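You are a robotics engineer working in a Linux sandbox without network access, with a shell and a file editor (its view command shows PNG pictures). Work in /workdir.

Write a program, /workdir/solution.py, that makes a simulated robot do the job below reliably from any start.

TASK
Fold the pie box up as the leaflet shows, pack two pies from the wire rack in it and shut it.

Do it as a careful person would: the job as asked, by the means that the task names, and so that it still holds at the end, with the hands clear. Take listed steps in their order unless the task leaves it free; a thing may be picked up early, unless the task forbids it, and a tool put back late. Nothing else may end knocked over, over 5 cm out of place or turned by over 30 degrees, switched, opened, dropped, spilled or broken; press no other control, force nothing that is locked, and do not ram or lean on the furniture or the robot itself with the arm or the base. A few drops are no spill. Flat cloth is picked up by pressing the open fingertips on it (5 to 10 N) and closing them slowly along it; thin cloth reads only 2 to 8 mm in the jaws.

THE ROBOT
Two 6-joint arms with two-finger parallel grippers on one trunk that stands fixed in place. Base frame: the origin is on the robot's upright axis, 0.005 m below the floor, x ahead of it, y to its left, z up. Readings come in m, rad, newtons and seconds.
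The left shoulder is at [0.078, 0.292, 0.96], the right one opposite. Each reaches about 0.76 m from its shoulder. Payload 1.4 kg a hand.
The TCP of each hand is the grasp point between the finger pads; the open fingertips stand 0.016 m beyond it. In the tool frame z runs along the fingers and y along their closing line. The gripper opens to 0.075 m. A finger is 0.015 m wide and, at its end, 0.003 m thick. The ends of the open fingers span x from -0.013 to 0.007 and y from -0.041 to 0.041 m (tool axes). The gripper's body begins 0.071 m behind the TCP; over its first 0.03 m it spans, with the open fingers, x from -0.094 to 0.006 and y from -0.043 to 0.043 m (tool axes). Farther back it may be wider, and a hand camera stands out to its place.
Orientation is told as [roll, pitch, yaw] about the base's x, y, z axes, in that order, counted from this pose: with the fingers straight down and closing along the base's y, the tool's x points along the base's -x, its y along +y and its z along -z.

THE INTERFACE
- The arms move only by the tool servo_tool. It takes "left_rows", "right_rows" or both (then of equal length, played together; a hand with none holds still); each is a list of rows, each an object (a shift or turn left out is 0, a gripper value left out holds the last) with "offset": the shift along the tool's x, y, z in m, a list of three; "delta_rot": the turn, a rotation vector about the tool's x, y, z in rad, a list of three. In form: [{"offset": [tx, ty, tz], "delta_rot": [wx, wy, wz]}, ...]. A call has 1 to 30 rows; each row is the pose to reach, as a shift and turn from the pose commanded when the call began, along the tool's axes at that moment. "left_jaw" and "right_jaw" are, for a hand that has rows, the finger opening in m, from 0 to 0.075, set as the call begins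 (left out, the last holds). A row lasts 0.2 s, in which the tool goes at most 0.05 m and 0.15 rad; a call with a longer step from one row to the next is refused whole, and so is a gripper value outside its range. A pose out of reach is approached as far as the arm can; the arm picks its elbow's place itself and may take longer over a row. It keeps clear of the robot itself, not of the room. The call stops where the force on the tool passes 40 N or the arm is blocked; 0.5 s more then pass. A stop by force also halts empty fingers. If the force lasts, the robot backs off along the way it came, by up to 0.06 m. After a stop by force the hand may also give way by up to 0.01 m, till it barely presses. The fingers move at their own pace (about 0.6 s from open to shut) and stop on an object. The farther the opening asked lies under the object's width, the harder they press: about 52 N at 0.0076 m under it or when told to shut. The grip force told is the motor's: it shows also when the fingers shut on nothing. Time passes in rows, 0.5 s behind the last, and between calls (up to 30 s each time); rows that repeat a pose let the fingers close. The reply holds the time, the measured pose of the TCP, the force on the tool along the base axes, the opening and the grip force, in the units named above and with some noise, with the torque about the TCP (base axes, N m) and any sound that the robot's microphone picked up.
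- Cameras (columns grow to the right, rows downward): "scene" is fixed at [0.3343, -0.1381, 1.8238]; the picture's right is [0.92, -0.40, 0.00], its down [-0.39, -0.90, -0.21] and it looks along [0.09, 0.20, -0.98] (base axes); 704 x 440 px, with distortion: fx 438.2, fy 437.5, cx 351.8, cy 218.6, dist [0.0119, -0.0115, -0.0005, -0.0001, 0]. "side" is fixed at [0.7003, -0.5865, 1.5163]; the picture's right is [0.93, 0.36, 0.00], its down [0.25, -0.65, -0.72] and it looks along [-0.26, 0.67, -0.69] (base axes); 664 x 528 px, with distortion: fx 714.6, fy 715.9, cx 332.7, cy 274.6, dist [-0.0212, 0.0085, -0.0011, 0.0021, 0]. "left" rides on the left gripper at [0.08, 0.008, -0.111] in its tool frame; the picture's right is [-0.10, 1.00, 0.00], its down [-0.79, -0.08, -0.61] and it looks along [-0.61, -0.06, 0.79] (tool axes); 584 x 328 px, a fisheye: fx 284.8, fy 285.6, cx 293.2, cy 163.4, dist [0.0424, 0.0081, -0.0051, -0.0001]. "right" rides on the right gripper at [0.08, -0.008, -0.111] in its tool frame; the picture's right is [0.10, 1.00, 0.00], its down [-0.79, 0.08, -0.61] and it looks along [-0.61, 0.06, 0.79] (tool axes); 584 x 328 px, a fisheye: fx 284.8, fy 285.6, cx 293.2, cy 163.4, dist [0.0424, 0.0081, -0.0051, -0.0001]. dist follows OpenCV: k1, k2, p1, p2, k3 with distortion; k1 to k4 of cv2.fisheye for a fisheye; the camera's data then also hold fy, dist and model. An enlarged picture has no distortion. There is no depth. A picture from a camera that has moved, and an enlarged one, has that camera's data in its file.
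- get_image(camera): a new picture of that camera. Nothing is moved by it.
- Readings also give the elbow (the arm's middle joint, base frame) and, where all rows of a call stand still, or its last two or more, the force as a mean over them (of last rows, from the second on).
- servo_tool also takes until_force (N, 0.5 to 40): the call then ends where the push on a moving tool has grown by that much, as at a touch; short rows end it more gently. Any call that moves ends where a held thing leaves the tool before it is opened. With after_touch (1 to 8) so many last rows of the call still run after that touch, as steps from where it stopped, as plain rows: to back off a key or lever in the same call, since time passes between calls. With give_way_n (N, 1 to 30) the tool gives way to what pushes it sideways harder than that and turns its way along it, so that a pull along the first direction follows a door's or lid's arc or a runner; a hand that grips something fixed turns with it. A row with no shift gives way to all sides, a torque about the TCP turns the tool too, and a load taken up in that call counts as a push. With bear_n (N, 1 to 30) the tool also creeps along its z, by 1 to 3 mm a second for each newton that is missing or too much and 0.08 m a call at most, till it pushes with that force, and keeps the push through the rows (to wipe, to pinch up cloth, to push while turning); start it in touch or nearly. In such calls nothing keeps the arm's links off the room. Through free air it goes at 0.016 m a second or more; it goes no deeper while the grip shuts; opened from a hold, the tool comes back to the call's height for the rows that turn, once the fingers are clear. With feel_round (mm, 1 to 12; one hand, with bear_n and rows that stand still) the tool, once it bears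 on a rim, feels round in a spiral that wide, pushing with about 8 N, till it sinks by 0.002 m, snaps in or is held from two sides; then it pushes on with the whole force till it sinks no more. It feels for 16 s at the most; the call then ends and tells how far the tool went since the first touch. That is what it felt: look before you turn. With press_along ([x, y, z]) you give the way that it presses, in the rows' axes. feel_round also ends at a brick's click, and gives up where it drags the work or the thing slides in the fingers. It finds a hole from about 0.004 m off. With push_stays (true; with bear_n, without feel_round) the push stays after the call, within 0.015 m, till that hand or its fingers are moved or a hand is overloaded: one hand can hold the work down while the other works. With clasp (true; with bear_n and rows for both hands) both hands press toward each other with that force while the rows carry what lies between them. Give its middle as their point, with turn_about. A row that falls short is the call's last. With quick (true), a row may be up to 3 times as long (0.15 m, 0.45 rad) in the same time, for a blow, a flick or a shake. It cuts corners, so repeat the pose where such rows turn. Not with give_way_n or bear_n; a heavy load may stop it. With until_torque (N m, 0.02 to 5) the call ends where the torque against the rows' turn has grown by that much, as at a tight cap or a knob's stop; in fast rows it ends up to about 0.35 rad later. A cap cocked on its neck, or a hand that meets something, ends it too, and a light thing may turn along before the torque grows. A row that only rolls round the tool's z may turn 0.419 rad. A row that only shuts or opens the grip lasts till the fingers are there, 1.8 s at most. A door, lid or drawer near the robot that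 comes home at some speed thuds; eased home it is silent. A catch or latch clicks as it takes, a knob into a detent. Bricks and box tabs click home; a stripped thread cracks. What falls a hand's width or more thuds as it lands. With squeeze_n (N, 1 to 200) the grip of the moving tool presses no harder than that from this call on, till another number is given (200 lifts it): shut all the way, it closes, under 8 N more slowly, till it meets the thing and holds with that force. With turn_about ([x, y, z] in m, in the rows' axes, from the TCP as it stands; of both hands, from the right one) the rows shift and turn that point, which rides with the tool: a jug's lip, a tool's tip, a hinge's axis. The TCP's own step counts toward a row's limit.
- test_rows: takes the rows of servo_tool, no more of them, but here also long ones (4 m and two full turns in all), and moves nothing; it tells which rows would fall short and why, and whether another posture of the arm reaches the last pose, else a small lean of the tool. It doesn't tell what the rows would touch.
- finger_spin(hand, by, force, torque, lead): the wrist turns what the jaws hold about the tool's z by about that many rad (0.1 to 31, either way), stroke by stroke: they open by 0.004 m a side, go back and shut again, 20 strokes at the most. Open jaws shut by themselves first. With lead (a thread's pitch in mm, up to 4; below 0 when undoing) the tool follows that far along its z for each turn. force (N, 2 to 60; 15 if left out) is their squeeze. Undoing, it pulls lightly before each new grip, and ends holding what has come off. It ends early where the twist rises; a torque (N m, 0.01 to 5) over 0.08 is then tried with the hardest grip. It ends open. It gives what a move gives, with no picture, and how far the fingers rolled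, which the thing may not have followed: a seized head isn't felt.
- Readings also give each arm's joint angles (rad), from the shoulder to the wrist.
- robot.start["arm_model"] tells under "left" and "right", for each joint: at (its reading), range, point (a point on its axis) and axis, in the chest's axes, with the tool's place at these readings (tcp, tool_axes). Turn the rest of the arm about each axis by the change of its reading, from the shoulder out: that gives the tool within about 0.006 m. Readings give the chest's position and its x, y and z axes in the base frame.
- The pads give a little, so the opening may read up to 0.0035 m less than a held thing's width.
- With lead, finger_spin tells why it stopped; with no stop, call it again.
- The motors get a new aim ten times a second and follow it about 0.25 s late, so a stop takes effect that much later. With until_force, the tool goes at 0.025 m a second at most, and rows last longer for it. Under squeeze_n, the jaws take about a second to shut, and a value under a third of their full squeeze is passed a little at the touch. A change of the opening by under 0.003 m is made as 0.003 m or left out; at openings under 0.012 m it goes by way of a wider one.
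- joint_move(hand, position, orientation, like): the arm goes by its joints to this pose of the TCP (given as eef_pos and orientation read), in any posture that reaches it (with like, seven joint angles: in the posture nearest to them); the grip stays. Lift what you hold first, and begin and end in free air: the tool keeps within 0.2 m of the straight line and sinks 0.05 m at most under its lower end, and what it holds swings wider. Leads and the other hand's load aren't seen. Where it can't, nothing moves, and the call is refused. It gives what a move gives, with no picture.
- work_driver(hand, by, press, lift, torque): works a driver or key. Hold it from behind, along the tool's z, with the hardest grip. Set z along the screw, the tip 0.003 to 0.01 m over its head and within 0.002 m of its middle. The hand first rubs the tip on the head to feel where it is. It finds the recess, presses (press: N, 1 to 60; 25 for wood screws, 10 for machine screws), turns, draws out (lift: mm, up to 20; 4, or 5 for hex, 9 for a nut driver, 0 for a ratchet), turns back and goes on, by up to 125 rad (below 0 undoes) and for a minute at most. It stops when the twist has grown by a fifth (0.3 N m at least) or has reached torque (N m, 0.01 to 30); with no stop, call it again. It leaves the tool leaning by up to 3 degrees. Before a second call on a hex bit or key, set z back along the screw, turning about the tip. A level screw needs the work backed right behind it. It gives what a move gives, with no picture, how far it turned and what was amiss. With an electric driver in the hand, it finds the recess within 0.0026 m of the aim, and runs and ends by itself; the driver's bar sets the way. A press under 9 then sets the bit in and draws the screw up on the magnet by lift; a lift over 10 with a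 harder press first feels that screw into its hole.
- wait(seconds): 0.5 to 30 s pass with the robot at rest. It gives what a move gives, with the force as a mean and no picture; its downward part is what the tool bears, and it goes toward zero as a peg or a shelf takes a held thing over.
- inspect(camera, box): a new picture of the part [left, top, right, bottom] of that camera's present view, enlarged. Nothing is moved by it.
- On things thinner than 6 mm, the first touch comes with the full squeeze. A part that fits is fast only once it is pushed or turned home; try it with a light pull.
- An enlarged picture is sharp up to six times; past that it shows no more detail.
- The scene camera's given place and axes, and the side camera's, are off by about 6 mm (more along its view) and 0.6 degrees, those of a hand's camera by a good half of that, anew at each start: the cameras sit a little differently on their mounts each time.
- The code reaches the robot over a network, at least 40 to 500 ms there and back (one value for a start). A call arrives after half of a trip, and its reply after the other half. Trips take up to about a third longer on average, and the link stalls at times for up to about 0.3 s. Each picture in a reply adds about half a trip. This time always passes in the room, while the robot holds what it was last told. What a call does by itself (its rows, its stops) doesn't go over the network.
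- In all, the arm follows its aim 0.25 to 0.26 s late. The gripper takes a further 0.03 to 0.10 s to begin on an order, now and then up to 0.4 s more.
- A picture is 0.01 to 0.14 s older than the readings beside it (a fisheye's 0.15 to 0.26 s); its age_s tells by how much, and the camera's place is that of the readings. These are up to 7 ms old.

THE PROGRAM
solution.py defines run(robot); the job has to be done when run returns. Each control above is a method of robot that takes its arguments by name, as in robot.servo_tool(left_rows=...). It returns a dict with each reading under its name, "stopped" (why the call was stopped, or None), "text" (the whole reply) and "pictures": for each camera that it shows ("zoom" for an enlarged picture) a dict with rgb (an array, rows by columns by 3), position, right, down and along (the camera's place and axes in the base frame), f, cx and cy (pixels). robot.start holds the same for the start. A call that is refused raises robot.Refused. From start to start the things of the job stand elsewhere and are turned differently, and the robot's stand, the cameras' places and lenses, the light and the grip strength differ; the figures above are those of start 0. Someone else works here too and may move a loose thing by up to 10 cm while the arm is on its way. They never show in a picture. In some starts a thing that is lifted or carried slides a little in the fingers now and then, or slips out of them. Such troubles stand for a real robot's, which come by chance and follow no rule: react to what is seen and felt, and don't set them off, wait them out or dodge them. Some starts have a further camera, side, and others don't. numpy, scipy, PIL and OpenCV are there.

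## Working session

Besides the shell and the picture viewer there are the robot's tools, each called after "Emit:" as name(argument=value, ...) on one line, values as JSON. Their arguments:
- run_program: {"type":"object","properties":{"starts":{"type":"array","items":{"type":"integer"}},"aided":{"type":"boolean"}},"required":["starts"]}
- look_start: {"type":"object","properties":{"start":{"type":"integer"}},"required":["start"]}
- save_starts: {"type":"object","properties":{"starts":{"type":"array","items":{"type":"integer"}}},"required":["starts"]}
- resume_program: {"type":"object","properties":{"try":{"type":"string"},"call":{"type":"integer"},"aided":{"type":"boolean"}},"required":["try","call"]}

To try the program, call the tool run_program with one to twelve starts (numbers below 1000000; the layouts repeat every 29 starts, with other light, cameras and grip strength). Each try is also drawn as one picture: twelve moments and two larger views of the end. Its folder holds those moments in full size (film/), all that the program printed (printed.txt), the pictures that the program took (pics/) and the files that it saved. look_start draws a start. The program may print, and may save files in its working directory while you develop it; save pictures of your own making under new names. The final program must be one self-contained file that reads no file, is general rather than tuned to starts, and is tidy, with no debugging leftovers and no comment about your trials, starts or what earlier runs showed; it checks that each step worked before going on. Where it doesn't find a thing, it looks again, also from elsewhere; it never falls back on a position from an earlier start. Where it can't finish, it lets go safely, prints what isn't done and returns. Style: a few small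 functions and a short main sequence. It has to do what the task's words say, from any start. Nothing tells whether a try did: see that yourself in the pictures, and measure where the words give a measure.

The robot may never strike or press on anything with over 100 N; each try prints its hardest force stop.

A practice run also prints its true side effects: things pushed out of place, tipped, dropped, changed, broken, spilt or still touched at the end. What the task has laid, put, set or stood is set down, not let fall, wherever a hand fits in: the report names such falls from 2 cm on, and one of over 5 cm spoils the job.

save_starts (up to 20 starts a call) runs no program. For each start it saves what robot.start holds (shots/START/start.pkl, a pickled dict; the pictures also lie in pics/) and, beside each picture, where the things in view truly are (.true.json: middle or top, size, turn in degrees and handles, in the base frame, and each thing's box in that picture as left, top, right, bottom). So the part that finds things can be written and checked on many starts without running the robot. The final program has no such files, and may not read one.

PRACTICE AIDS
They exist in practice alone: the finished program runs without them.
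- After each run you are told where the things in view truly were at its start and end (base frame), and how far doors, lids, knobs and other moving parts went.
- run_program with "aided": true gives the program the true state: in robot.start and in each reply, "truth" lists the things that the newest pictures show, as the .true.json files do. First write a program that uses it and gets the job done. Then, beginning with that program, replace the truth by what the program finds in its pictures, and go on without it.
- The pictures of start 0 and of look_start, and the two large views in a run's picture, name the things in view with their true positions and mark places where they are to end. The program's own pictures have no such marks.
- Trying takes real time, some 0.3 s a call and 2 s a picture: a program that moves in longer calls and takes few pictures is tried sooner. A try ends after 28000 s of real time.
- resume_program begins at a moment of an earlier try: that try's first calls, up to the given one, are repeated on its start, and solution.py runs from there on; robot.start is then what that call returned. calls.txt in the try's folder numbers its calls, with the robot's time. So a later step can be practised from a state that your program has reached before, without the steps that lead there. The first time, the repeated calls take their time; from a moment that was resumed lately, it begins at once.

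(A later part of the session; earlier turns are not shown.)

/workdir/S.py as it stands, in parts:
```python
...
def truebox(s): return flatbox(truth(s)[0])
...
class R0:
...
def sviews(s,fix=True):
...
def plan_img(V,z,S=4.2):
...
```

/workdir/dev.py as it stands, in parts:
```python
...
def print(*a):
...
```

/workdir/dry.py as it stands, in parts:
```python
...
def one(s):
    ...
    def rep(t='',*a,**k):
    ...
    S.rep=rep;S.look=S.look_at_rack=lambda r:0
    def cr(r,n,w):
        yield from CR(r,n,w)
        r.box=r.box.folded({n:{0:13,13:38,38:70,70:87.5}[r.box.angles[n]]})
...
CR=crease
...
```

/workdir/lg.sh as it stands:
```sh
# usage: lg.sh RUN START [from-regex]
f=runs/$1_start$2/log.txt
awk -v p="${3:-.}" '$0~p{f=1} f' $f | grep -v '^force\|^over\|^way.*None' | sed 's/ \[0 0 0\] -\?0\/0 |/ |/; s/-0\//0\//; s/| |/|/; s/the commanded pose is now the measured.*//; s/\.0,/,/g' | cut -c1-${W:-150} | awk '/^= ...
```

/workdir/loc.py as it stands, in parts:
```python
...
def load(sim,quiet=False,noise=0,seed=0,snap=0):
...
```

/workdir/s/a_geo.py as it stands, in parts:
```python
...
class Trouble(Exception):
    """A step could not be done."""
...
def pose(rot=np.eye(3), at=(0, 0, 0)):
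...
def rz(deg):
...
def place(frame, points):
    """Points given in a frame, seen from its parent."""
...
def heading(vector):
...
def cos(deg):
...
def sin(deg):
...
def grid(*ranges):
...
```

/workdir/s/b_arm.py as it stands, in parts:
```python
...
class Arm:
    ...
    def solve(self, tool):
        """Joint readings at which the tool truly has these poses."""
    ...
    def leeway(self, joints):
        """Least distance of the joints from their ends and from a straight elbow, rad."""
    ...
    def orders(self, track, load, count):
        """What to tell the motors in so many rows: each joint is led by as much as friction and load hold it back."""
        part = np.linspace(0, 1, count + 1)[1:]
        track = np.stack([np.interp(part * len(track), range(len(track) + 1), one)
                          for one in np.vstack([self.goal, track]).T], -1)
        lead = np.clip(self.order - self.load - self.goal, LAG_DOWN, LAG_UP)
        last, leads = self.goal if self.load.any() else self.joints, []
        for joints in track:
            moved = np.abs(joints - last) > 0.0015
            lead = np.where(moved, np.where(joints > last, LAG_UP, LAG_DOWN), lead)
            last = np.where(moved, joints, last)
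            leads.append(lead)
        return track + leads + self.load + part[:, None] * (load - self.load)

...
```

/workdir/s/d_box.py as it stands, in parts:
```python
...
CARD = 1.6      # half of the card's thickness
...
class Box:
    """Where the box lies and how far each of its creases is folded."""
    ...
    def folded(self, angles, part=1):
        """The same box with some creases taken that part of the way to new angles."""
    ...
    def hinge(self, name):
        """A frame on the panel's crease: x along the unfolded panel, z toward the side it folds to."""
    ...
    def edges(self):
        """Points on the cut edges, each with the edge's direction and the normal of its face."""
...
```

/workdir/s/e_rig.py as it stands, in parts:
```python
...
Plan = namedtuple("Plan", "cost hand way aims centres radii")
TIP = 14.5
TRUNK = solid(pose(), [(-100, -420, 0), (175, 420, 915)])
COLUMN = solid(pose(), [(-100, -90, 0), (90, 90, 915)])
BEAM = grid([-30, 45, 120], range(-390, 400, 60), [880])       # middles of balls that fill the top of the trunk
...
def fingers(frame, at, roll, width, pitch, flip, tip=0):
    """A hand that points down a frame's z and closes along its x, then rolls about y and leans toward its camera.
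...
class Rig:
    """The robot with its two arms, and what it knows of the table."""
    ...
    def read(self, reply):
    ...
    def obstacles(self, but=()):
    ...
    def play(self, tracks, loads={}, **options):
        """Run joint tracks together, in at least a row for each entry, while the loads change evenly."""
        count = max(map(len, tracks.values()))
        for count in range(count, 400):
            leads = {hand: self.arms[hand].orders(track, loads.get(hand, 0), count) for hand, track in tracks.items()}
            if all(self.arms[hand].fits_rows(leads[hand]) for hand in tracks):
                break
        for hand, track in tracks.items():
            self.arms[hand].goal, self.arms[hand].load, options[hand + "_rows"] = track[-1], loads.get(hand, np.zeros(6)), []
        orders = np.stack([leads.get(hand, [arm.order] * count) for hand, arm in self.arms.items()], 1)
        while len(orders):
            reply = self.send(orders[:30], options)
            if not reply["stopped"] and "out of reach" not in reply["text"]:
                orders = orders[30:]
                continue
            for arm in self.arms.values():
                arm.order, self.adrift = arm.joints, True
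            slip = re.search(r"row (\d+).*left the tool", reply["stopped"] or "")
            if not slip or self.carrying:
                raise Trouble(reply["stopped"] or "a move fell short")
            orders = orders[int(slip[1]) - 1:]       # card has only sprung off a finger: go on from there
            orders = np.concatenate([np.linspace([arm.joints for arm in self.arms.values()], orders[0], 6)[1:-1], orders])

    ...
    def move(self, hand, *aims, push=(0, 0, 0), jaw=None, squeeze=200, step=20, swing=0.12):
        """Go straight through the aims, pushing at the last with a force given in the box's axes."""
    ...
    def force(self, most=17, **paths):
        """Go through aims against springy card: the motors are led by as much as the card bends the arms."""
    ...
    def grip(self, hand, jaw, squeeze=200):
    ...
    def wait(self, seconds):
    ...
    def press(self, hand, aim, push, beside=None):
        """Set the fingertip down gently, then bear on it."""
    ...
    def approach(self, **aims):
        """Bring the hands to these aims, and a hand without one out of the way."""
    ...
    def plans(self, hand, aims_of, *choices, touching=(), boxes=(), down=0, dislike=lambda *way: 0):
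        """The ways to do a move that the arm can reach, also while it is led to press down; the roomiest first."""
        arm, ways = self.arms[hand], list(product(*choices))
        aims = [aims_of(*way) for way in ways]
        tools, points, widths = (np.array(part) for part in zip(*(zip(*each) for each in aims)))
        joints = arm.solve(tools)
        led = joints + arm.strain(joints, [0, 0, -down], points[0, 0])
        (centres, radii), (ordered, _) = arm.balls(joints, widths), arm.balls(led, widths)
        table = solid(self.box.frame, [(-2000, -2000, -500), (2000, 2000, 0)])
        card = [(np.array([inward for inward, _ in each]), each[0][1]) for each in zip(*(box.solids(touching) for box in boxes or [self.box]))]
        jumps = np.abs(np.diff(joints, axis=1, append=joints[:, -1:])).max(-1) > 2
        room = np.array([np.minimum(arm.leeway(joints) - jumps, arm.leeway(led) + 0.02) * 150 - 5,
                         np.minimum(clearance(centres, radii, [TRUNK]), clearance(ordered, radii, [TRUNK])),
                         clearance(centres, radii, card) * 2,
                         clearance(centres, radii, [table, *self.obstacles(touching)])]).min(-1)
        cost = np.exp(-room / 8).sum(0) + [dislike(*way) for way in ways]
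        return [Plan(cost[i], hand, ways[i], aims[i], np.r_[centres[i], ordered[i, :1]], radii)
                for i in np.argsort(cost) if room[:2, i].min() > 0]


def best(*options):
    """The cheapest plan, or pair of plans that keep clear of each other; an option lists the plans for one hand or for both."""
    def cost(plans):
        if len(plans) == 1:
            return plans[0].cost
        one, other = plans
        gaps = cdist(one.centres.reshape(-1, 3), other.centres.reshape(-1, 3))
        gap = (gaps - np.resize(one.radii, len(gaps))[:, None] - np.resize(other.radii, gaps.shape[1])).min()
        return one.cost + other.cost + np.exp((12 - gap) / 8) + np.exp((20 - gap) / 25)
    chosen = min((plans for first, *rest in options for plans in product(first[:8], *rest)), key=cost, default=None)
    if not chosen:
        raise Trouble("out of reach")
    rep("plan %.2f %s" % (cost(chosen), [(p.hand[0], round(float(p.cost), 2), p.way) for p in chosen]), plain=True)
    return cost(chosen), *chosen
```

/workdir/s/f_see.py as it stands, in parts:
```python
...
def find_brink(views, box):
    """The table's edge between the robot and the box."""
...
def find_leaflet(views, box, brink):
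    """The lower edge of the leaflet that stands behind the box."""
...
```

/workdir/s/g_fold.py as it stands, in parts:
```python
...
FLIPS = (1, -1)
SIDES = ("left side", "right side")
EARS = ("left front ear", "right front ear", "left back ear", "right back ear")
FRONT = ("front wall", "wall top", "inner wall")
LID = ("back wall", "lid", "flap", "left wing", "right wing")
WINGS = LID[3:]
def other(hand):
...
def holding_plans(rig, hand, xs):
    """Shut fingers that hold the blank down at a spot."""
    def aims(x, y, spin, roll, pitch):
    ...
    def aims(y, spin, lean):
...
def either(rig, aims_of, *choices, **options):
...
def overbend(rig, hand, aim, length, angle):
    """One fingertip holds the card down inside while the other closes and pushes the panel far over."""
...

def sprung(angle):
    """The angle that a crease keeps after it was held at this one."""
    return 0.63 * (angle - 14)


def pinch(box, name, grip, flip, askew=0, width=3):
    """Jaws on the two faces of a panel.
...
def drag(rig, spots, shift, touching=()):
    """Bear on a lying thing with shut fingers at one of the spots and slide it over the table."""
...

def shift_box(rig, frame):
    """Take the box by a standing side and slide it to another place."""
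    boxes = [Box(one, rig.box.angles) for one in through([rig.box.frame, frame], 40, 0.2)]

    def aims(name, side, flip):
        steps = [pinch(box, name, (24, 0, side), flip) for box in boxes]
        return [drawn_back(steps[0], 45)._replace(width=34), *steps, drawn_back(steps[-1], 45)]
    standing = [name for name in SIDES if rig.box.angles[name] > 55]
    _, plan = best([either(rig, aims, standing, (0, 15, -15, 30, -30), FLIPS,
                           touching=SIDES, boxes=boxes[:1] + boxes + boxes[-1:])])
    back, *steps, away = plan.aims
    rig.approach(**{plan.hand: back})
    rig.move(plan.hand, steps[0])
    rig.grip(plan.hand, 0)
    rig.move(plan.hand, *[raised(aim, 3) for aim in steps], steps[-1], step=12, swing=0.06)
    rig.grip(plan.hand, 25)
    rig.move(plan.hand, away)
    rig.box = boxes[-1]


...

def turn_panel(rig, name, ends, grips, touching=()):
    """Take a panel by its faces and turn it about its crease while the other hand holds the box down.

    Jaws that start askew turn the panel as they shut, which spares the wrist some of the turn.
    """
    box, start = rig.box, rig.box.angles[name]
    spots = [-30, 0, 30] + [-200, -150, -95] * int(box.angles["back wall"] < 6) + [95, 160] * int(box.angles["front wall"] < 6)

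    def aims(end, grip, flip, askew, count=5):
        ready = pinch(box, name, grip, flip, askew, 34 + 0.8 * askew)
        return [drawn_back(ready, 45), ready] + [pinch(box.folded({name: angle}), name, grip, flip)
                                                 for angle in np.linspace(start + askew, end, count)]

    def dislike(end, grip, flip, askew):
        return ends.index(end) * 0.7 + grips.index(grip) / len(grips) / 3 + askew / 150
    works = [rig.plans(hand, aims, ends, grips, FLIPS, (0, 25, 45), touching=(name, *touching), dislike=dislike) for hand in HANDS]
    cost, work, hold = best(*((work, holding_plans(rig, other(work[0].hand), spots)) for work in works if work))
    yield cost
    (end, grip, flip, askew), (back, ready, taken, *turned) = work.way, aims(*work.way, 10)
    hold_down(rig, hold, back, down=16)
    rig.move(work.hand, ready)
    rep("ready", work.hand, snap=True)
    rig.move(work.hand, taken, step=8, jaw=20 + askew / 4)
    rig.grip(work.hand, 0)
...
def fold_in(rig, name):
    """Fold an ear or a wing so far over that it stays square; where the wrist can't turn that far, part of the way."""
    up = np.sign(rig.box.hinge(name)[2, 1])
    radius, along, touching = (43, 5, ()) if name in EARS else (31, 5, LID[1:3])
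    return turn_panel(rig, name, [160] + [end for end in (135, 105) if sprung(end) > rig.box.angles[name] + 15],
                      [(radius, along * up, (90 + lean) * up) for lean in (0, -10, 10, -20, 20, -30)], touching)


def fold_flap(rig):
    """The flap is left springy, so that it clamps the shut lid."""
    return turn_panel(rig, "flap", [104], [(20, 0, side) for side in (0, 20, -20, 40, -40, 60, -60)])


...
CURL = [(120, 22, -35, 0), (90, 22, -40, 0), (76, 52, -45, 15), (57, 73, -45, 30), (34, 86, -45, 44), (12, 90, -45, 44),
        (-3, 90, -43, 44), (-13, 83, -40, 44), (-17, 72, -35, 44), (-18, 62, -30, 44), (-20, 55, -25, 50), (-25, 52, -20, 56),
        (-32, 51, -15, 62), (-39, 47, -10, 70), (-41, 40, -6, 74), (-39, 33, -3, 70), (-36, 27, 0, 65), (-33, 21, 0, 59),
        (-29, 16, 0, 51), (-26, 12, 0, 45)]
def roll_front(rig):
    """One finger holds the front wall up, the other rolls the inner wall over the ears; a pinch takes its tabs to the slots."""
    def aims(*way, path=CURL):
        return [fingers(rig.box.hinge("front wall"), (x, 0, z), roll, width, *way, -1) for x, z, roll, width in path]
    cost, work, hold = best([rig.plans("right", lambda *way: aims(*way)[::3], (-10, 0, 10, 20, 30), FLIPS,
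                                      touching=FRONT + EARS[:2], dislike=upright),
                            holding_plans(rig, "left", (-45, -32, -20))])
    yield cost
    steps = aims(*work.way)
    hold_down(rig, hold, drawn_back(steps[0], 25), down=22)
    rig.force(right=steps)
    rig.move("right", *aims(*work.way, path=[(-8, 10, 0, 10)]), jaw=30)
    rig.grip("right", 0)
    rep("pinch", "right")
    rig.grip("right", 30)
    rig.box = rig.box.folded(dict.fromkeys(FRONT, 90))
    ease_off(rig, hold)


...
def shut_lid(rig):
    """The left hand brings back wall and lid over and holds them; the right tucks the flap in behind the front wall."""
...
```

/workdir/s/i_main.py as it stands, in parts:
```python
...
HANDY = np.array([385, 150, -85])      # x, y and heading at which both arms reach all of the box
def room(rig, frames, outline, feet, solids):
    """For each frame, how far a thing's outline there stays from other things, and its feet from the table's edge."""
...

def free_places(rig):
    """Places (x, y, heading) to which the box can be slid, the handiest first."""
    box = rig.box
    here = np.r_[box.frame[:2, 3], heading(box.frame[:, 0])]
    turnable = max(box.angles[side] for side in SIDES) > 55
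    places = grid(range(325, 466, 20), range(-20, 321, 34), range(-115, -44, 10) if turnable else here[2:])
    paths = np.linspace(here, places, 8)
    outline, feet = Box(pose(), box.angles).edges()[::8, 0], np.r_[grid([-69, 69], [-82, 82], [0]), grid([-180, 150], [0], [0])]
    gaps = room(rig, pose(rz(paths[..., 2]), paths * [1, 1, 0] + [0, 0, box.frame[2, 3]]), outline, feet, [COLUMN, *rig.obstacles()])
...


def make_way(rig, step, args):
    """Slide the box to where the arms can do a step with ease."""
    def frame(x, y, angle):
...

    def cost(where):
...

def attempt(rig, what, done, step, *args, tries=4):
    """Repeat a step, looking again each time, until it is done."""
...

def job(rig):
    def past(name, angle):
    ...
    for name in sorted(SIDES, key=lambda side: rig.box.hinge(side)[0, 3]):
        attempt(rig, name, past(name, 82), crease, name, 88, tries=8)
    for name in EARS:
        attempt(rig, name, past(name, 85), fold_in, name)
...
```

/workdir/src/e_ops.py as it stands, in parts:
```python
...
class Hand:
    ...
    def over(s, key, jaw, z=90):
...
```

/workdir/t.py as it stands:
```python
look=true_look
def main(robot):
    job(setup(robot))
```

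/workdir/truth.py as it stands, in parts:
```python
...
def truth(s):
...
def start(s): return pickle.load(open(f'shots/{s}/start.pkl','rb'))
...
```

```bash
cd /workdir && sh lg.sh 059 12
```

```text
calibrated 0.43 0.97; rack 0.73; look t281 c147 |; 
== left side plan 0.08 [l, 0.08, 0, -1]; lifted c154 |LS32 |e[0 5 1] w64 P[1 -3 -21]; look t312 c164 [0 3 0] 0/0 |LS11; 
== left side plan 0.79 [l, 0.79, 0, -1]; bent c172 |LS62 |e[1 1 1] w46 P[0 -1 -8]; look t346 c182 [0 3 0] 0/0 |LS29; 
== left side plan 0.88 [l, 0.88, 10, -1]; bent c190 [3 -5 0] -1/0 |LS133 |e[2 13 -13] w2 P[0 -1 -6]; look t381 c200 [3 -5 0] 0/0 |LS73; 
== left side plan 0.13 [l, 0.13, 0, -1]; look t420 c226 [0 1 0] 0/0 |LS83 LF0 LB0; 
== right side plan 0.06 [l, 0.06, 0, 1]; lifted c233 |RS10 |e[0 -6 1] w63 P[-1 4 -22]; look t452 c243 [0 1 0] 0/0 |; 
== right side plan 0.22 [l, 0.22, 0, 1]; bent c251 [0 1 0] 0/0 |RS62 |e[1 1 3] w45 P[0 2 -9]; look t487 c261 [0 -1 0] 0/0 |RS30; 
== right side plan 0.22 [l, 0.22, 0, 1]; bent c269 [0 4 0] -2/0 |RS133 |e[3 1 3] w4 P[-1 2 -10]; look t524 c279 [0 4 0] -1/0 |RS75; 
== right side plan 0.11 [l, 0.11, 0, 1]; look t564 c305 [0 -5 0] -1/0 |RS84 RB0 RF0; 
== left front ear plan 0.76 [r, 0.62, 160, 43, -5, -90, -1, 25, l, 0.1, -200, 0, 0, -18, 0]; ready c311 |e[0 0 1] w54 P[0 0 0]; shut c313 [1 -2 0] 0/0 |LF25 |e[2 -1 0] w2 P[0 0 0]; turned c317 [1 -2 1] 0/1 |e[-3 0 0] w2 P[1 0 0]; look t613 c329 [1 -2 1] 0/0 |LF92; 
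== right front ear plan 1.85 [r, 1.78, 105, 43, 5, 60, -1, 0, l, 0.04, -200, 0, 0, 0, 0]; ready c335 [0 0 1] 0/0 |e[2 1 1] w34 P[0 0 0]; shut c337 [0 0 1] 0/0 |e[1 1 3] w2 P[0 0 -1]; turned c341 [0 0 1] 0/0 |e[0 0 3] w2 P[0 1 -3]; look t657 c353 |BW-0 LID0 RF57; 
== right front ear plan 1.34 [l, 0.15, 160, 43, 5, 90, -1, 0, r, 0.53, 160, 35, -45, 35, 0]; ready c360 |e[-1 2 3] w34 P[0 0 -1]; shut c362 |e[-1 0 1] w2 P[0 0 0]; turned c366 [-3 8 1] -3/0 |e[1 4 1] w2 P[-1 0 -1]; look t704 c378 [-3 8 0] -3/0 |RF89; 
== left back ear plan 0.37 [l, 0.17, 160, 43, 5, 90, 1, 0, r, 0.09, 160, 0, -45, 18, 0]; ready c385 |e[0 0 -1] w34 P[-1 0 2]; shut c387 |e[0 0 0] w2 P[0 0 0]; turned c391 |e[0 1 1] w2 P[0 0 -2]; look t750 c403 |LB93; 
== right back ear plan 0.41 [l, 0.17, 160, 43, -5, -90, 1, 0, r, 0.09, 160, 0, -90, 18, 0]; ready c409 |e[-1 1 1] w34 P[0 0 0]; shut c411 |e[-2 -1 1] w2 P[0 0 0]; turned c415 [0 -1 1] 1/0 |e[-1 -3 2] w2 P[1 1 -2]; look t795 c427 [0 -2 0] 1/0 |RB91; 
== front wall plan 0.01 [l, 0.01, left side, 20, -30, -1]; down c440 [0 -1 0] 0/0 |FW27 |e[0 -1 0] w2 P[0 0 1]; look t831 c450 [0 -1 0] 0/0 |; 
== inner wall plan 1.13 [r, 0.1, 10, -1, l, 0.87, -45, 0, 45, -35, 0]; TROUBLE the card is jammed c475 [0 1 0] 0/0 |WT56 IW35 |e[-3 0 0] w0 P[1 0 -23] |e[10 2 6] w69 P[-5 1 -18]; look t876 c486 [-48 -1 0] 0/0 |LF93 FW60 WT32 IW16 RF90; 
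== inner wall plan 1.13 [r, 0.24, 20, -1, l, 0.65, -45, 0, 45, -35, 0]; pinch c519 [1 1 0] 0/0 |WT72 IW108 |e[-1 0 2] w8 P[0 0 -1]; look t931 c529 [2 0 0] 0/0 |WT77 IW102; 
== tabs plan 0.00 [l, 0, 0, 1]; NOTE c534 ['heard: click, click']; tab c535 |FW90 WT90 IW89 |e[-1 -1 0] w0 P[0 0 -24]; tab c540 |e[1 -1 -1] w0 P[0 0 -24]; look t959 c549 |; 
== back wall plan 0.48 [l, 0.48, right side, 20, -30, -1]; down c566 [0 2 1] 0/1 |BW36 |e[-1 0 1] w2 P[0 0 -1]; look t1007 c577 [0 2 0] 0/0 |; 
== left wing plan 0.66 [l, 0.51, 160, 31, -5, -80, 1, 0, r, 0.14, 30, 0, 45, -18, 15]; ready c584 |e[-2 0 0] w34 P[1 0 0]; shut c586 |e[-1 -1 0] w2 P[0 0 0]; NOTE c588 ['left hand out of reach, approached as far as the arm can: row 3 (row 3: joint 6 at its end (1 is at the shoulder); short by 0.006 m and 0.; TROUBLE a move fell short c588 [0 13 20] 15/14 |LID-6 LW127 FL-20 |e[13 -32 5] w7 P[-5 15 3] |e[1 10 15] w0 P[-2 0 -20]; EXC Refused('row 1 steps farther than a row can; nothing moved') [('run', 1456), ('main', 1462), ('job', 1368), ('attempt', 1347), ('let_go', 570), ('; END [('360 -86 7', 1), ('320 -8 6', 1)] LS89 RS90 LF90 LB91 RB90 FW89 WT91 IW89 BW36 LID-6 LW127 FL-20 RW0 RF90; 
```

```bash
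cd /workdir && for s in 5 12 1; do echo START $s; awk '/== inner wall/{f++} f==1' runs/059_start$s/log.txt | grep '^force\|^pinch\|^TROU' | head -22 | sed 's/force right //; s/ \[0 0 0\] -\?0\/0//' | cut -c1-110; done
```

```text
START 5
force c496 |RB81 |e[1 1 -2] w0 P[0 0 0]
force c497 | |e[0 0 1] w0 P[0 0 0]
force c498 |FW36 |e[1 0 -4] w15 P[0 0 1]
force c499 |FW48 IW3 |e[5 1 -4] w30 P[0 -1 1]
force c500 |FW64 WT5 |e[4 0 -2] w44 P[-1 -1 1]
force c501 |FW80 |e[1 0 1] w44 P[-1 0 1]
force c502 |FW90 |e[-1 0 1] w44 P[0 -1 1]
force c504 |LF98 WT10 RF98 IW8 |e[3 4 3] w44 P[-3 0 -2]
force c507 |LF109 FW92 WT23 RF110 IW12 |e[-2 4 5] w44 P[-4 1 -5]
force c510 |LF104 WT44 RF105 |e[-5 4 5] w44 P[1 -1 -5]
force c513 |LF100 WT57 RF99 |e[-3 4 6] w50 P[2 0 -7]
force c514 | |e[2 3 6] w57 P[1 0 -9]
force c516 |IW35 |e[6 3 3] w62 P[-1 2 -12]
force c519 |LF90 FW88 WT40 RF89 IW88 |e[-2 -14 -27] w70 P[4 -4 3]
force c522 |FW52 WT30 IW45 |e[16 -3 -5] w74 P[0 -1 3]
force c524 | |e[1 2 0] w70 P[0 0 0]
force c525 |FW54 |e[2 3 1] w65 P[0 -1 0]
force c526 | |e[4 1 2] w59 P[-1 0 -1]
force c527 |FW56 WT32 |e[6 0 1] w51 P[-2 1 -2]
force c528 |FW65 |e[1 4 3] w45 P[-2 0 -3]
pinch c530 |WT22 IW54 |e[4 3 4] w36 P[-1 0 -1]
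START 12
force c456 [0 1 0] 0/0 | |e[3 -2 -1] w0 P[0 0 -1]
force c457 [0 1 0] 0/0 | |e[1 2 0] w0 P[-1 0 -1]
force c458 [0 1 0] 0/0 |FW37 |e[1 -1 -2] w15 P[-1 0 0]
force c459 [0 1 0] 0/0 |FW48 IW3 |e[5 -1 -4] w30 P[-2 0 0]
force c460 [0 1 0] 0/0 |FW65 WT5 |e[2 -1 -2] w44 P[-2 0 0]
force c461 [0 1 0] 0/0 |FW80 |e[0 1 2] w44 P[-2 0 0]
force c462 [0 1 0] 0/0 |FW90 |e[-2 4 4] w44 P[-2 0 -1]
force c463 [0 1 0] 0/0 |LF95 WT10 IW8 RF96 |e[3 3 2] w44 P[-2 0 -2]
force c464 [0 1 0] 0/0 |LF110 FW93 WT14 IW11 RF112 |e[3 2 4] w44 P[-4 0 -4]
force c467 [0 1 0] 0/0 |LF112 WT37 RF114 |e[-6 3 6] w44 P[-3 0 -6]
force c470 [0 1 0] 0/0 |LF103 WT58 RF102 |e[-6 4 5] w50 P[2 -1 -5]
force c471 [0 1 0] 0/0 | |e[1 2 6] w56 P[1 0 -7]
force c473 [0 1 0] 0/0 |IW19 |e[5 2 5] w62 P[-1 0 -12]
TROUBLE the card is jammed c475 [0 1 0] 0/0 |WT56 IW35 |e[-3 0 0] w0 P[1 0 -23] |e[10 2 6] w69 P[-5 1 -18]
START 1
force c521 | |e[4 -2 -2] w0 P[0 0 0]
force c522 | |e[0 1 0] w0 P[0 0 0]
force c523 |FW36 |e[1 -1 -4] w15 P[0 0 1]
force c524 |FW47 WT4 |e[4 0 -4] w30 P[0 0 2]
force c525 |FW64 |e[3 0 0] w44 P[-1 0 1]
force c526 |FW80 |e[0 -1 3] w44 P[-2 0 1]
force c527 |FW90 |e[-1 4 5] w44 P[-1 0 0]
force c528 |WT10 IW8 RF95 |e[3 4 3] w44 P[-2 0 -2]
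force c530 |LF105 FW92 WT21 IW12 RF114 |e[-1 4 6] w44 P[-4 0 -5]
force c533 |LF103 WT44 RF110 |e[-8 4 7] w44 P[0 0 -5]
force c536 |LF99 WT60 RF97 |e[-3 2 4] w50 P[1 0 -9]
force c537 |LS89 RS89 LF97 FW88 WT86 |e[3 1 -3] w57 P[2 0 -8]
force c540 |LS91 RS91 WT97 IW10 RF94 |e[7 2 -4] w62 P[0 -2 -4]
force c541 |FW91 IW8 |e[6 -2 -1] w70 P[0 -2 -4]
force c542 |IW12 |e[3 -4 1] w74 P[-1 -1 -5]
force c543 |LF94 IW16 |e[0 -4 3] w70 P[0 0 -6]
force c544 |IW29 |e[-5 -3 -1] w65 P[1 0 -5]
force c545 |IW38 |e[-4 -2 -1] w59 P[1 1 -5]
force c548 |LF92 IW50 RF91 |e[-2 -2 -3] w51 P[3 0 1]
force c549 |IW53 |e[-2 -2 1] w45 P[3 0 1]
pinch c551 |LS88 RS88 LF90 WT74 IW107 |e[-3 -2 2] w9 P[0 0 -1]
force c586 [-4 -1 12] -0/8 |BW6 LID2 |e[0 0 2] w2 P[0 0 -1]
```

```bash
cd /workdir && for s in 1 5; do grep '^over' runs/059_start$s/log.txt | awk 'NR%7==0||NR%7==6||NR%7==4' | cut -c6-90 | paste - - - | tr '\t' ';'; done; grep -n "def overbend" -A22 old/s_057/g_fold.py | head -40; grep -n "147\|141" runs/040*/log.txt | head
```

```text
c228 [0 2 0] 0/0 |LS122 |e[-2 0 -2] w46 P[1 -2 -21];c230 [0 2 0] 1/0 |LS137 LF-5 LB-5 |e[-2 -2 -1] w37 P[1 -1 -21];c231 [0 2 0] 1/0 |LS140 LF-12 LB-12 |e[-3 -6 -1] w32 P[0 0 -20]
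c310 [-1 -15 0] -2/0 |RS111 |e[-2 -1 -2] w46 P[0 1 -20];c312 [-1 -15 0] -2/0 |RS123 |e[-2 0 -3] w35 P[0 1 -20];c313 [-1 -15 0] -2/0 |RS133 |e[-3 0 -3] w30 P[0 0 -19]
c336 [0 3 0] 0/0 |RS130 |e[-1 0 -2] w46 P[0 1 -20];c338 [0 3 0] 0/0 |RS140 RB-11 RF-11 |e[-1 3 -1] w37 P[0 -1 -19];c339 [0 2 0] 0/0 |RS144 RB-18 RF-18 |e[-2 6 -1] w31 P[0 -3 -18]
c214 [0 5 0] 0/0 |LS120 |e[1 -2 -4] w47 P[0 -2 -20];c216 [0 4 0] 0/0 |LS135 |e[2 -2 -3] w36 P[0 -1 -21];c217 [0 5 0] 0/0 |LS138 LF-7 LB-7 |e[1 -7 -3] w31 P[0 0 -20]
c240 [0 -1 0] 0/0 |LS128 |e[2 -1 -4] w46 P[0 -2 -21];c242 [0 -1 0] 0/0 |LS139 LF-9 LB-9 |e[2 -4 -3] w37 P[0 -1 -21];c243 [0 -1 0] -0/0 |LS142 LF-14 LB-14 |e[1 -8 -3] w30 P[0 0 -20]
c336 [0 1 0] -0/0 |RS124 |e[-1 -1 -5] w47 P[0 1 -19];c338 [0 1 0] -0/0 |RS138 RB-8 RF-8 |e[-2 1 -5] w37 P[0 0 -19];c339 [0 1 0] 0/0 |RS142 RB-14 RF-14 |e[-2 5 -4] w31 P[0 -2 -18]
78:def overbend(rig, hand, aim, length, angle):
79-    """One fingertip holds the card down inside while the other closes and pushes the panel far over."""
80-    foot, reach = -length - 10, length - 9
81-    span = np.array([reach * cos(angle) - foot, reach * sin(angle)])
82-    steps = [(33, width) for width in np.linspace(length + 13, norm(span) + 6, 6)] + [(min(heading(span), 33), norm(span))]
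83-    rig.press(hand, aim(foot, 0, -2.6, 72), (0, 0, -16), beside=aim(foot + 4, 10, -2.6, 75))
84-    for roll, width in steps:
85-        rig.move(hand, aim(foot, 0, roll, width), push=(0, 0, -22), jaw=width, swing=0.07)
86-        rep("over", hand)
87-    rig.wait(4)
88-    for width in (38, 50, 62, 75):
89-        rig.move(hand, aim(foot, 0, 33, width), push=(0, 0, -14), jaw=width)
90-    rig.move(hand, aim(foot + 4, 10, 0, 75))
91-
92-
93-def crease(rig, name, wanted):
94-    """Bend a panel of the lying blank a stage farther toward the angle that it shall keep, with one hand."""
95-    hinge, length, angle = rig.box.hinge(name), rig.box.length(name), rig.box.angles[name]
96-    if name == "wall top":
97-        length, angle = length + rig.box.length("inner wall"), angle + rig.box.angles["inner wall"]
98-    edge, needed = length * cos(angle) + CARD * sin(angle), 1.58 * wanted + 14
99-    if angle < 7:
100-        rolled = 36 if name == "wall top" else 22.5
8:w t314 [0 2 0] 0/0 |RS141 RB-12 RF-12 |e[-1 4 -1] w34 F[1 3 16]
20:w t362 [0 -2 0] 0/0 |LS147 LB-29 LF-29 |e[-1 -10 -1] w28 F[1 -4 25]
```

```bash
cd /workdir
cat > x.py <<'E'
from S import *
import warnings;warnings.simplefilter('ignore')
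rig=Rig(R0(start(1)));rig.leaflet=pose(at=[900,0,725]);rig.rack=pose(at=[500,-400,735]);rig.brink=pose(at=[200,0,725])
print(np.degrees(rig.arms['left'].limits))
ang={**dict.fromkeys(SIDES+EARS+FRONT,90),'back wall':36}
for name in WINGS:
  for hd in (-115,-100,-85,-70,-55,-40):
    row=[]
    for x in (350,400,450):
      for y in (0,75,150,225):
        box=rig.box=Box(pose(rz(hd),[x,y,725]),ang);up=np.sign(box.hinge(name)[2,1]);o=''
        for flip in FLIPS:
          bst=(0,0)
          for lean in (0,-10,10,-20,20):
            A=np.arange(0,161,10);T=np.array([pinch(box.folded({name:a}),name,(35,10*up,(90+lean)*up),flip).tool for a in A]);a=rig.arms['left']
            ok=a.leeway(a.solve(T))>0.05
            if ok.any():
                r=(A[ok].min(),A[ok].max())
                if ok[r[0]//10:r[1]//10+1].all() and r[1]-r[0]>bst[1]-bst[0]: bst=r
          wide=(inv(box.hinge(name))@T[0])[0,0]<0
          if wide: o+='%2d-%2d'%(bst[0]//10,bst[1]//10)
        row.append(o)
      row.append('|')
    print(name,hd,' '.join(row))
E
python3 x.py
```

```text
[[-148.  -88.    2.  -88.    2. -118.]
 [ 173.  118.  175.   88.  178.  118.]]
left wing -115 10-16 10-13  0- 0  0- 0 | 13-16 10-11  0- 0  0- 0 | 14-16  0- 0  0- 0  0- 0 |
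left wing -100  6-16  8-16  0- 0  0- 1 |  7-16  9-16 10-13  0- 0 |  7-16 10-16 10-11  0- 0 |
left wing -85  5-16  6-16 12-16  0- 0 |  4-16  5-16  8-16 13-16 |  3-16  5-16  9-16 11-16 |
left wing -70  5-16  6-16 11-16  0- 0 |  4-16  5-16  5-16  8-16 |  3-16  4-16  5-16  7-16 |
left wing -55  0-16  0-16  8-16 13-16 |  0-16  5-16  6-16  6-16 |  0-16  4-16  5-16  5-16 |
left wing -40  0-14  0-13  0-16  9-16 |  0-16  0-16  0-16  7-16 |  0-16  0-16  3-16  6-16 |
right wing -115  0- 4  0- 1  0- 0  0- 0 |  0- 0  0- 0  0- 0  0- 0 |  0- 0  0- 0  0- 0  0- 0 |
right wing -100  0-10  0- 8  0- 3  0- 0 |  0- 9  0- 5  0- 2  0- 0 |  0- 5  0- 0  0- 0  0- 0 |
right wing -85  0-13  0-11  0- 8  0- 4 |  0-13  0-10  0- 8  0- 3 |  0-12  0- 9  0- 6  0- 1 |
right wing -70  0-16  0-15  0-11  0- 8 |  0-16  0-15  0-11  0- 9 |  0-16  0-14  0-11  0- 8 |
right wing -55  0-14  0-14  0-14  1-12 |  0-16  0-15  0-15  0-11 |  0-16  0-16  0-15  0-12 |
right wing -40  0-16  0-13  0-12  0-13 |  0-16  0-14  0-13  0-14 |  0-16  0-16  0-16  0-15 |
```

```bash
cd /workdir && cat > x.py <<'E'
from S import *
import warnings;warnings.simplefilter('ignore')
ims=[]
for s in (27,24,26,10):
    V=sviews(s);F=truebox(s);im,px=plan_img(V,F[2,3],3.0)
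    b=find_brink(V,F)[0];l=find_leaflet(V,F,b)[0]
    cv2.line(im,*px(place(b,[(0,-900,0),(0,900,0)])),(0,0,255),1);cv2.line(im,*px(place(l,[(0,-215,0),(0,215,0)])),(255,0,0),2)
    cv2.rectangle(im,*px(np.array([(20,-420),(175,420)])),(0,255,0),1);cv2.circle(im,px(np.array([385,150])),3,(0,255,255),-1);cv2.circle(im,px(np.array([420,40])),3,(255,0,255),-1)
    ims.append(im)
cv2.imwrite('v/a.jpg',np.vstack([np.hstack(ims[:2]),np.hstack(ims[2:])]))
E
python3 x.py
```

```text
(no output)
```

View /workdir/v/a.jpg

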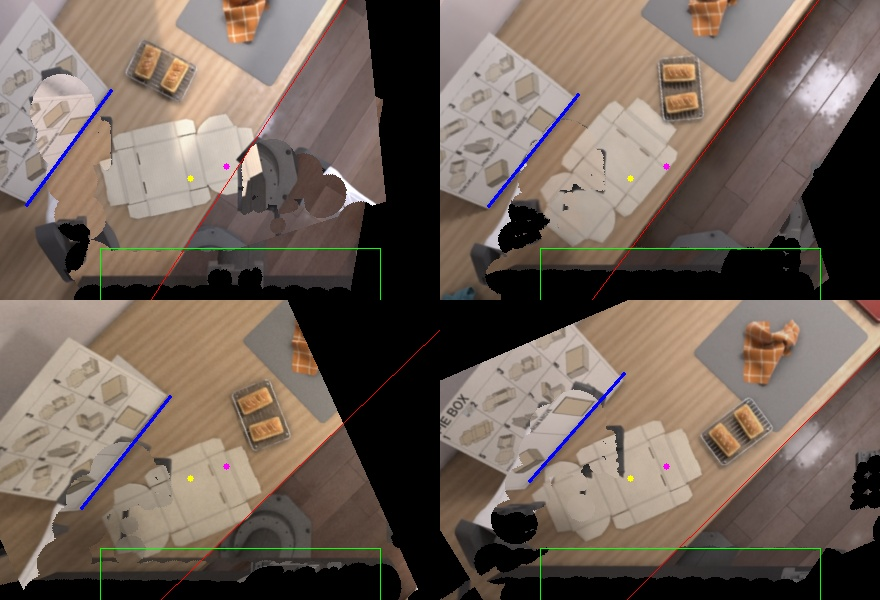

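```bash
cd /workdir && cat > ed.py <<'E'
# tiny editing helpers (dev only)
def sub(f,a,b,n=1):
    s=open(f).read();assert s.count(a)>=1,(f,a[:60]);assert n==0 or s.count(a)==n,(f,s.count(a),a[:60]);open(f,'w').write(s.replace(a,b))
def cut(f,a,b,new):
    s=open(f).read();i=s.index(a);j=s.index(b,i+1) if b else len(s);open(f,'w').write(s[:i]+new+s[j:])
A,B,C,D,E,F,G,H,I=['s/'+n+'.py' for n in 'a_geo b_arm c_cam d_box e_rig f_see g_fold h_pies i_main'.split()]
E
python3 - <<'X'
from ed import *
cut(E,'def best(*options):',None,'''def best(*options):
    """The cheapest plan, or pair of plans that keep clear of each other; an option lists the plans for one hand or for both."""
    def crowding(one, other=None):
        if other is None:
            return 0
        gaps = cdist(one.centres.reshape(-1, 3), other.centres.reshape(-1, 3))
        gap = (gaps - np.resize(one.radii, len(gaps))[:, None] - np.resize(other.radii, gaps.shape[1])).min()
        return np.exp((12 - gap) / 8) + np.exp((20 - gap) / 25)
    least, chosen = TOO_TIGHT, None
    for first, *rest in options:
        for plans in product(first[:8], *rest):
            cost = sum(plan.cost for plan in plans)
            if cost < least and cost + crowding(*plans) < least:
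                least, chosen = cost + crowding(*plans), plans
    if not chosen:
        raise Trouble("out of reach")
    rep("plan %.2f %s" % (least, [(p.hand[0], round(float(p.cost), 2), p.way) for p in chosen]), plain=True)
    return least, *chosen
''')
sub(E,"TIP = 14.5\n","TIP = 14.5\nTOO_TIGHT = 12      # cost of a plan in which an arm would brush against something\n")
sub(E,"if room[:2, i].min() > 0]","if room[:2, i].min() > 0 and cost[i] < TOO_TIGHT]")
sub(E,'''            if not slip or self.carrying:
''','''            if not slip or self.carrying:
                for arm in self.arms.values():
                    arm.goal, arm.load = arm.joints, np.zeros(6)
''')
sub(B,"return track + leads + self.load + part[:, None] * (load - self.load)","return np.clip(track + leads + self.load + part[:, None] * (load - self.load), *(self.limits + [[0.005], [-0.005]]))")
cut(G,'def overbend(','def sprung(','''def overbend(rig, hand, aim, foot):
    """One fingertip holds the card down inside while the other closes and pushes the panel far over."""
    rig.press(hand, aim(foot, 0, -2.6, 72), (0, 0, -16), beside=aim(foot + 3, 10, -2.6, 75))
    for width, inward in zip((64, 58, 52, 46, 40, 35, 30, 26), (0, 0, 0, 0, 0, 3, 7, 10)):
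        rig.move(hand, aim(foot - inward, 0, 33, width), push=(0, 0, -22 - inward / 4), jaw=width, swing=0.07)
        rep("over", hand)
    rig.wait(6)
    rep("bent", hand)
    for width in (38, 50, 62, 75):
        rig.move(hand, aim(foot, 0, 33, width), push=(0, 0, -14), jaw=width)
    rig.move(hand, aim(foot + 4, 10, 0, 75))


def crease(rig, name):
    """Bend a panel of the lying blank a stage farther toward upright, with one hand."""
    hinge, length, angle = rig.box.hinge(name), rig.box.length(name), rig.box.angles[name]
    edge = length * cos(angle) + CARD * sin(angle)
    if angle < 7:
        keys, stroke, *values = [(edge - 73, 10, 0, 75), (edge - 62, 0, 22.5, 62)], lift_edge, edge, 22.5
    elif angle < 60:
        keys, stroke, *values = [(-8, 10, 0, edge + 18), (-2, 0, 48, edge)], bend_edge, edge, length, 48
    else:
        foot = max(-length - 10, edge - 71)
        keys, stroke, *values = [(foot + 6, 20, 0, 75), (foot - 10, 0, 33, 30)], overbend, foot
    cost, plan = best([either(rig, lambda *way: [fingers(hinge, (x, 0, z), *rest, *way, -1) for x, z, *rest in keys],
                             (0, -10, 10, 20), FLIPS, touching=(name,), down=24, dislike=lambda pitch, flip: abs(pitch) / 20)])
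    yield cost

    def aim(x, z, roll, width):
        return fingers(hinge, (x, 0, z), roll, width, *plan.way, -1)
    rig.approach(**{plan.hand: aim(*keys[0])})
    stroke(rig, plan.hand, aim, *values)


''')
sub(G,"def turn_panel(rig, name, ends, grips, touching=()):","def turn_panel(rig, name, ends, grips, flips=FLIPS, touching=()):")
sub(G,"ends, grips, FLIPS, (0, 25, 45)","ends, grips, flips, (0, 25, 45)")
cut(G,"    radius, along, touching = (43","def fold_flap",'''    radius, along, last, *rest = (43, 5, 160) if name in EARS else (34, 8, 156, [up], LID[1:3])
    return turn_panel(rig, name, [last] + [end for end in (135, 105) if sprung(end) > rig.box.angles[name] + 15],
                      [(radius, along * up, (90 + lean) * up) for lean in (0, -10, 10, -20, 20, -30)], *rest)


''')
sub(G,"(-18, 62, -30, 44), (-20, 55, -25, 50), (-25, 52, -20, 56),\n        (-32, 51, -15, 62),","(-17, 62, -30, 44), (-17, 55, -25, 50), (-18, 50, -22, 54),\n        (-20, 48, -20, 56), (-25, 49, -18, 59), (-32, 50, -15, 62),")
sub(G,"rig.force(right=steps)","rig.force(right=steps, most=22)")
sub(G,'''    rig.grip("right", 0)
    rep("pinch", "right")
    rig.grip("right", 30)
''','''    width = rig.grip("right", 0)
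    rep("pinch", "right")
    rig.grip("right", min(width + 22, 75))
''')
sub(G,'''    cost, work, hold = best([rig.plans("right", lambda *way: aims(*way)[::3], (-10, 0, 10, 20, 30), FLIPS,
                                      touching=FRONT + EARS[:2], dislike=upright),
                            holding_plans(rig, "left", (-45, -32, -20))])''','''    works = rig.plans("right", lambda *way: aims(*way)[::3], (-10, 0, 10, 20, 30), FLIPS, touching=FRONT + EARS[:2], dislike=upright)
    cost, work, hold = best([works, works and holding_plans(rig, "left", (-45, -32, -20))])''')
cut(I,"def free_places","def attempt",'''def spot_of(box):
    return np.r_[box.frame[:2, 3], (heading(box.frame[:, 0]) + 180) % 360 - 180]


def frame_at(rig, spots):
    return pose(rz(spots[..., 2]), spots * [1, 1, 0] + [0, 0, rig.box.frame[2, 3]])


def free_spots(rig):
    """Places (x, y, heading) to which the box can be slid, the handiest first."""
    here = spot_of(rig.box)
    spots = grid(range(310, 511, 25), range(-90, 311, 40), range(-121, -24, 12) if standing_sides(rig.box) else here[2:])
    paths = frame_at(rig, np.linspace(here, spots, 12))
    outline, solids = Box(pose(), rig.box.angles).edges()[::8, 0], [COLUMN, *rig.obstacles()]
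    gaps = room(rig, paths, outline, grid([-69, 69], [-82, 82], [0]), solids)
    lying = grid([-180 * (rig.box.angles["back wall"] < 15), 150 * (rig.box.angles["front wall"] < 15)], [0], [0])
    spots = spots[(gaps.min(0) >= min(gaps[0, 0], 5) - 3) & (np.minimum(gaps[-1], room(rig, paths[-1], outline, lying, solids)) > 12)]
    return spots[np.argsort(norm((spots - HANDY) / [35, 70, 16], axis=1) + norm((spots - here) / [100, 150, 40], axis=1))]


def easy_spot(rig, step, args):
    """Where the arms can do a step with ease; the box stays where it is unless that is much worse."""
    def cost(frame):
        trial = copy(rig)
        trial.box = Box(frame, rig.box.angles)
        with suppress(Trouble):
            return next(step(trial, *args))
        return np.inf
    least, goal, enough = cost(rig.box.frame) - 1.5, spot_of(rig.box), 1.5
    for spot in free_spots(rig) if least > enough else []:
        there = cost(frame_at(rig, spot))
        if there < least:
            least, goal = there, spot
        enough += 0.04 * (there < np.inf)
        if least < enough:
            break
    rep("way %.1f %s" % (least, goal if goal.dtype == int else None), plain=True)
    return goal


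def slide_box(rig, goal):
    """Bring the box to a spot, in legs that an arm can do in one grip."""
    for _ in range(8):
        here = spot_of(rig.box)
        way = (goal - here) * [1, 1, bool(standing_sides(rig.box))]
        if norm(way * [1, 1, 3]) < 15:
            return
        if standing_sides(rig.box):
            shift_box(rig, frame_at(rig, here + way / np.ceil(abs(way[2]) / 60 + 0.01)))
        else:
            drag(rig, place(rig.box.frame, grid([-90, -40, 0, 40], [-45, 0, 45], [0])), way)
            rig.box = Box(pose(at=way) @ rig.box.frame, rig.box.angles)
        look(rig)


''')
sub(I,"make_way(rig, step, args)","slide_box(rig, easy_spot(rig, step, args))")
sub(I,'''        attempt(rig, name, past(name, 82), crease, name, 88, tries=8)
''','''        attempt(rig, name, past(name, 77), crease, name, tries=8)
        with suppress(Trouble):
            attempt(rig, name, past(name, 85), crease, name, tries=2)
''')
sub(G,'''    standing = [name for name in SIDES if rig.box.angles[name] > 55]
    _, plan = best([either(rig, aims, standing,''','''    _, plan = best([either(rig, aims, standing_sides(rig.box),''')
sub(G,'def shift_box(','''def standing_sides(box):
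    return [name for name in SIDES if box.angles[name] > 55]


def shift_box(''')
sub('dry.py',"def cr(r,n,w):\n        yield from CR(r,n,w)","def cr(r,n):\n        yield from CR(r,n)")
X
time python3 dry.py "[27,24,1,12,3,26,10,5]"
```

```text
27 t136 br57: iwl1.5,[385,190,-85] lwg1.3,[485,150,-73] rwg1.5,[435,150,-61] rwg0.7,[410,150,-49] fp1.5,[385,190,-73] ps0.8,[385,190,-97] ldinf!shut_lid,best ldinf!shut_lid,best ldinf!shut_lid,best ldinf!shut_lid,best FAIL:lid
24 t172 br53: lfer0.4,[385,150,-85] lwg1.5,[460,150,-73] rwg1.5,[435,110,-61] fp1.4,[410,150,-85] rk0.8,[385,230,-85] ldinf!shut_lid,best ldinf!shut_lid,best ldinf!shut_lid,best ldinf!shut_lid,best FAIL:lid
1 t118 br-5: lwg1.4,[460,110,-73] rwg1.2,[410,110,-73] rwg0.7,[385,110,-61] fp1.7,[385,190,-85]
12 t90 br2: lwg1.2,[460,110,-73] rwg1.2,[410,110,-73] rwg0.8,[385,110,-61] fp1.7,[385,190,-85]
3 t42 br-0: rfer1.4,[435,230,-85] iwl1.6,[435,190,-85] lwg1.3,[435,70,-85] rwg0.7,[460,110,-61] fp1.0,[435,150,-85] ps1.1,[435,110,-85]
26 t115 br44: lwg0.7,[460,70,-73] rwg1.7,[385,30,-73] fp1.6,[410,110,-85] ps1.0,[385,150,-97] ldinf!shut_lid,best ldinf!shut_lid,best ldinf!shut_lid,best ldinf!shut_lid,best FAIL:lid
10 t93 br45: rfer!turn_panel,move,track bwl1.9,[360,110,-85] lwg0.7,[435,30,-85] rwg1.7,[410,30,-73] fp1.6,[410,110,-85] ldinf!shut_lid,best ldinf!shut_lid,best ldinf!shut_lid,best ldinf!shut_lid,best FAIL:lid
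5 t114 br44: rfer1.7,[385,190,-73] lwg1.2,[460,110,-73] rwg1.6,[410,150,-61] rwg0.6,[385,110,-61] fp1.6,[410,150,-85] ps1.2,[385,230,-97] ldinf!shut_lid,best ldinf!shut_lid,best ldinf!shut_lid,best ldinf!shut_lid,best FAIL:lid
real	8m13.187s
user	11m17.741s
sys	0m3.317s
```

```bash
cd /workdir && python3 build.py && cat >> S.py <<'E'
def dryrig(s):
    f=f'/workdir/v/dry{s}.pkl'
    if not os.path.exists(f):
        V=sviews(s);F=truebox(s);b=find_brink(V,F)[0];pickle.dump((b,find_leaflet(V,F,b)[0]),open(f,'wb'))
    F=truebox(s);T,pies=truth(s);rig=Rig(R0(start(s)));rig.box=Box(F);rig.brink,rig.leaflet=pickle.load(open(f,'rb'))
    rig.pies=[pose(rz(p['yaw']),[*np.array(p['centre'][:2])*1000,F[2,3]+20]) for p in pies];d=(rig.pies[1]-rig.pies[0])[:3,3]
    rig.rack=pose(rz(heading(d)),rig.pies[0][:3,3]+d/2-[0,0,10])
    for a in rig.arms.values(): a.error[9:12]=np.random.default_rng(s).normal(0,.04,3)
    return rig
E
cat > x.py <<'E'
import S
from S import *
import warnings;warnings.simplefilter('ignore')
ang={**dict.fromkeys(SIDES+EARS+FRONT+WINGS,90),'back wall':36,'flap':56}
class Stop(Exception): pass
for s in (5,24):
  rig=dryrig(s);print(s,'leaflet',rig.leaflet[:2,3],heading(rig.leaflet[:,0]))
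  def bst(o):
    global got;got=[min([p.cost for p in P]+[99]) for P in o];raise Stop
  S.best=bst;S.TOO_TIGHT=99
  for hd in (-97,-85,-73,-61,-49):
    row=[]
    for x in (335,385,435,485):
      for y in (30,90,150,210):
        rig.box=Box(pose(rz(hd),[x,y,rig.box.frame[2,3]]),ang)
        if place(inv(rig.brink)@rig.box.frame,grid([-69,69],[-82,82],[0]))[:,0].min()<-10: row.append('  -  ');continue
        try: next(shut_lid(rig))
        except Stop: row.append('%2.0f/%-2.0f'%tuple(got))
      row.append('|')
    print(hd,' '.join(row))
E
(python3 x.py > x.out 2>&1 &)
```

```text
(no output)
```

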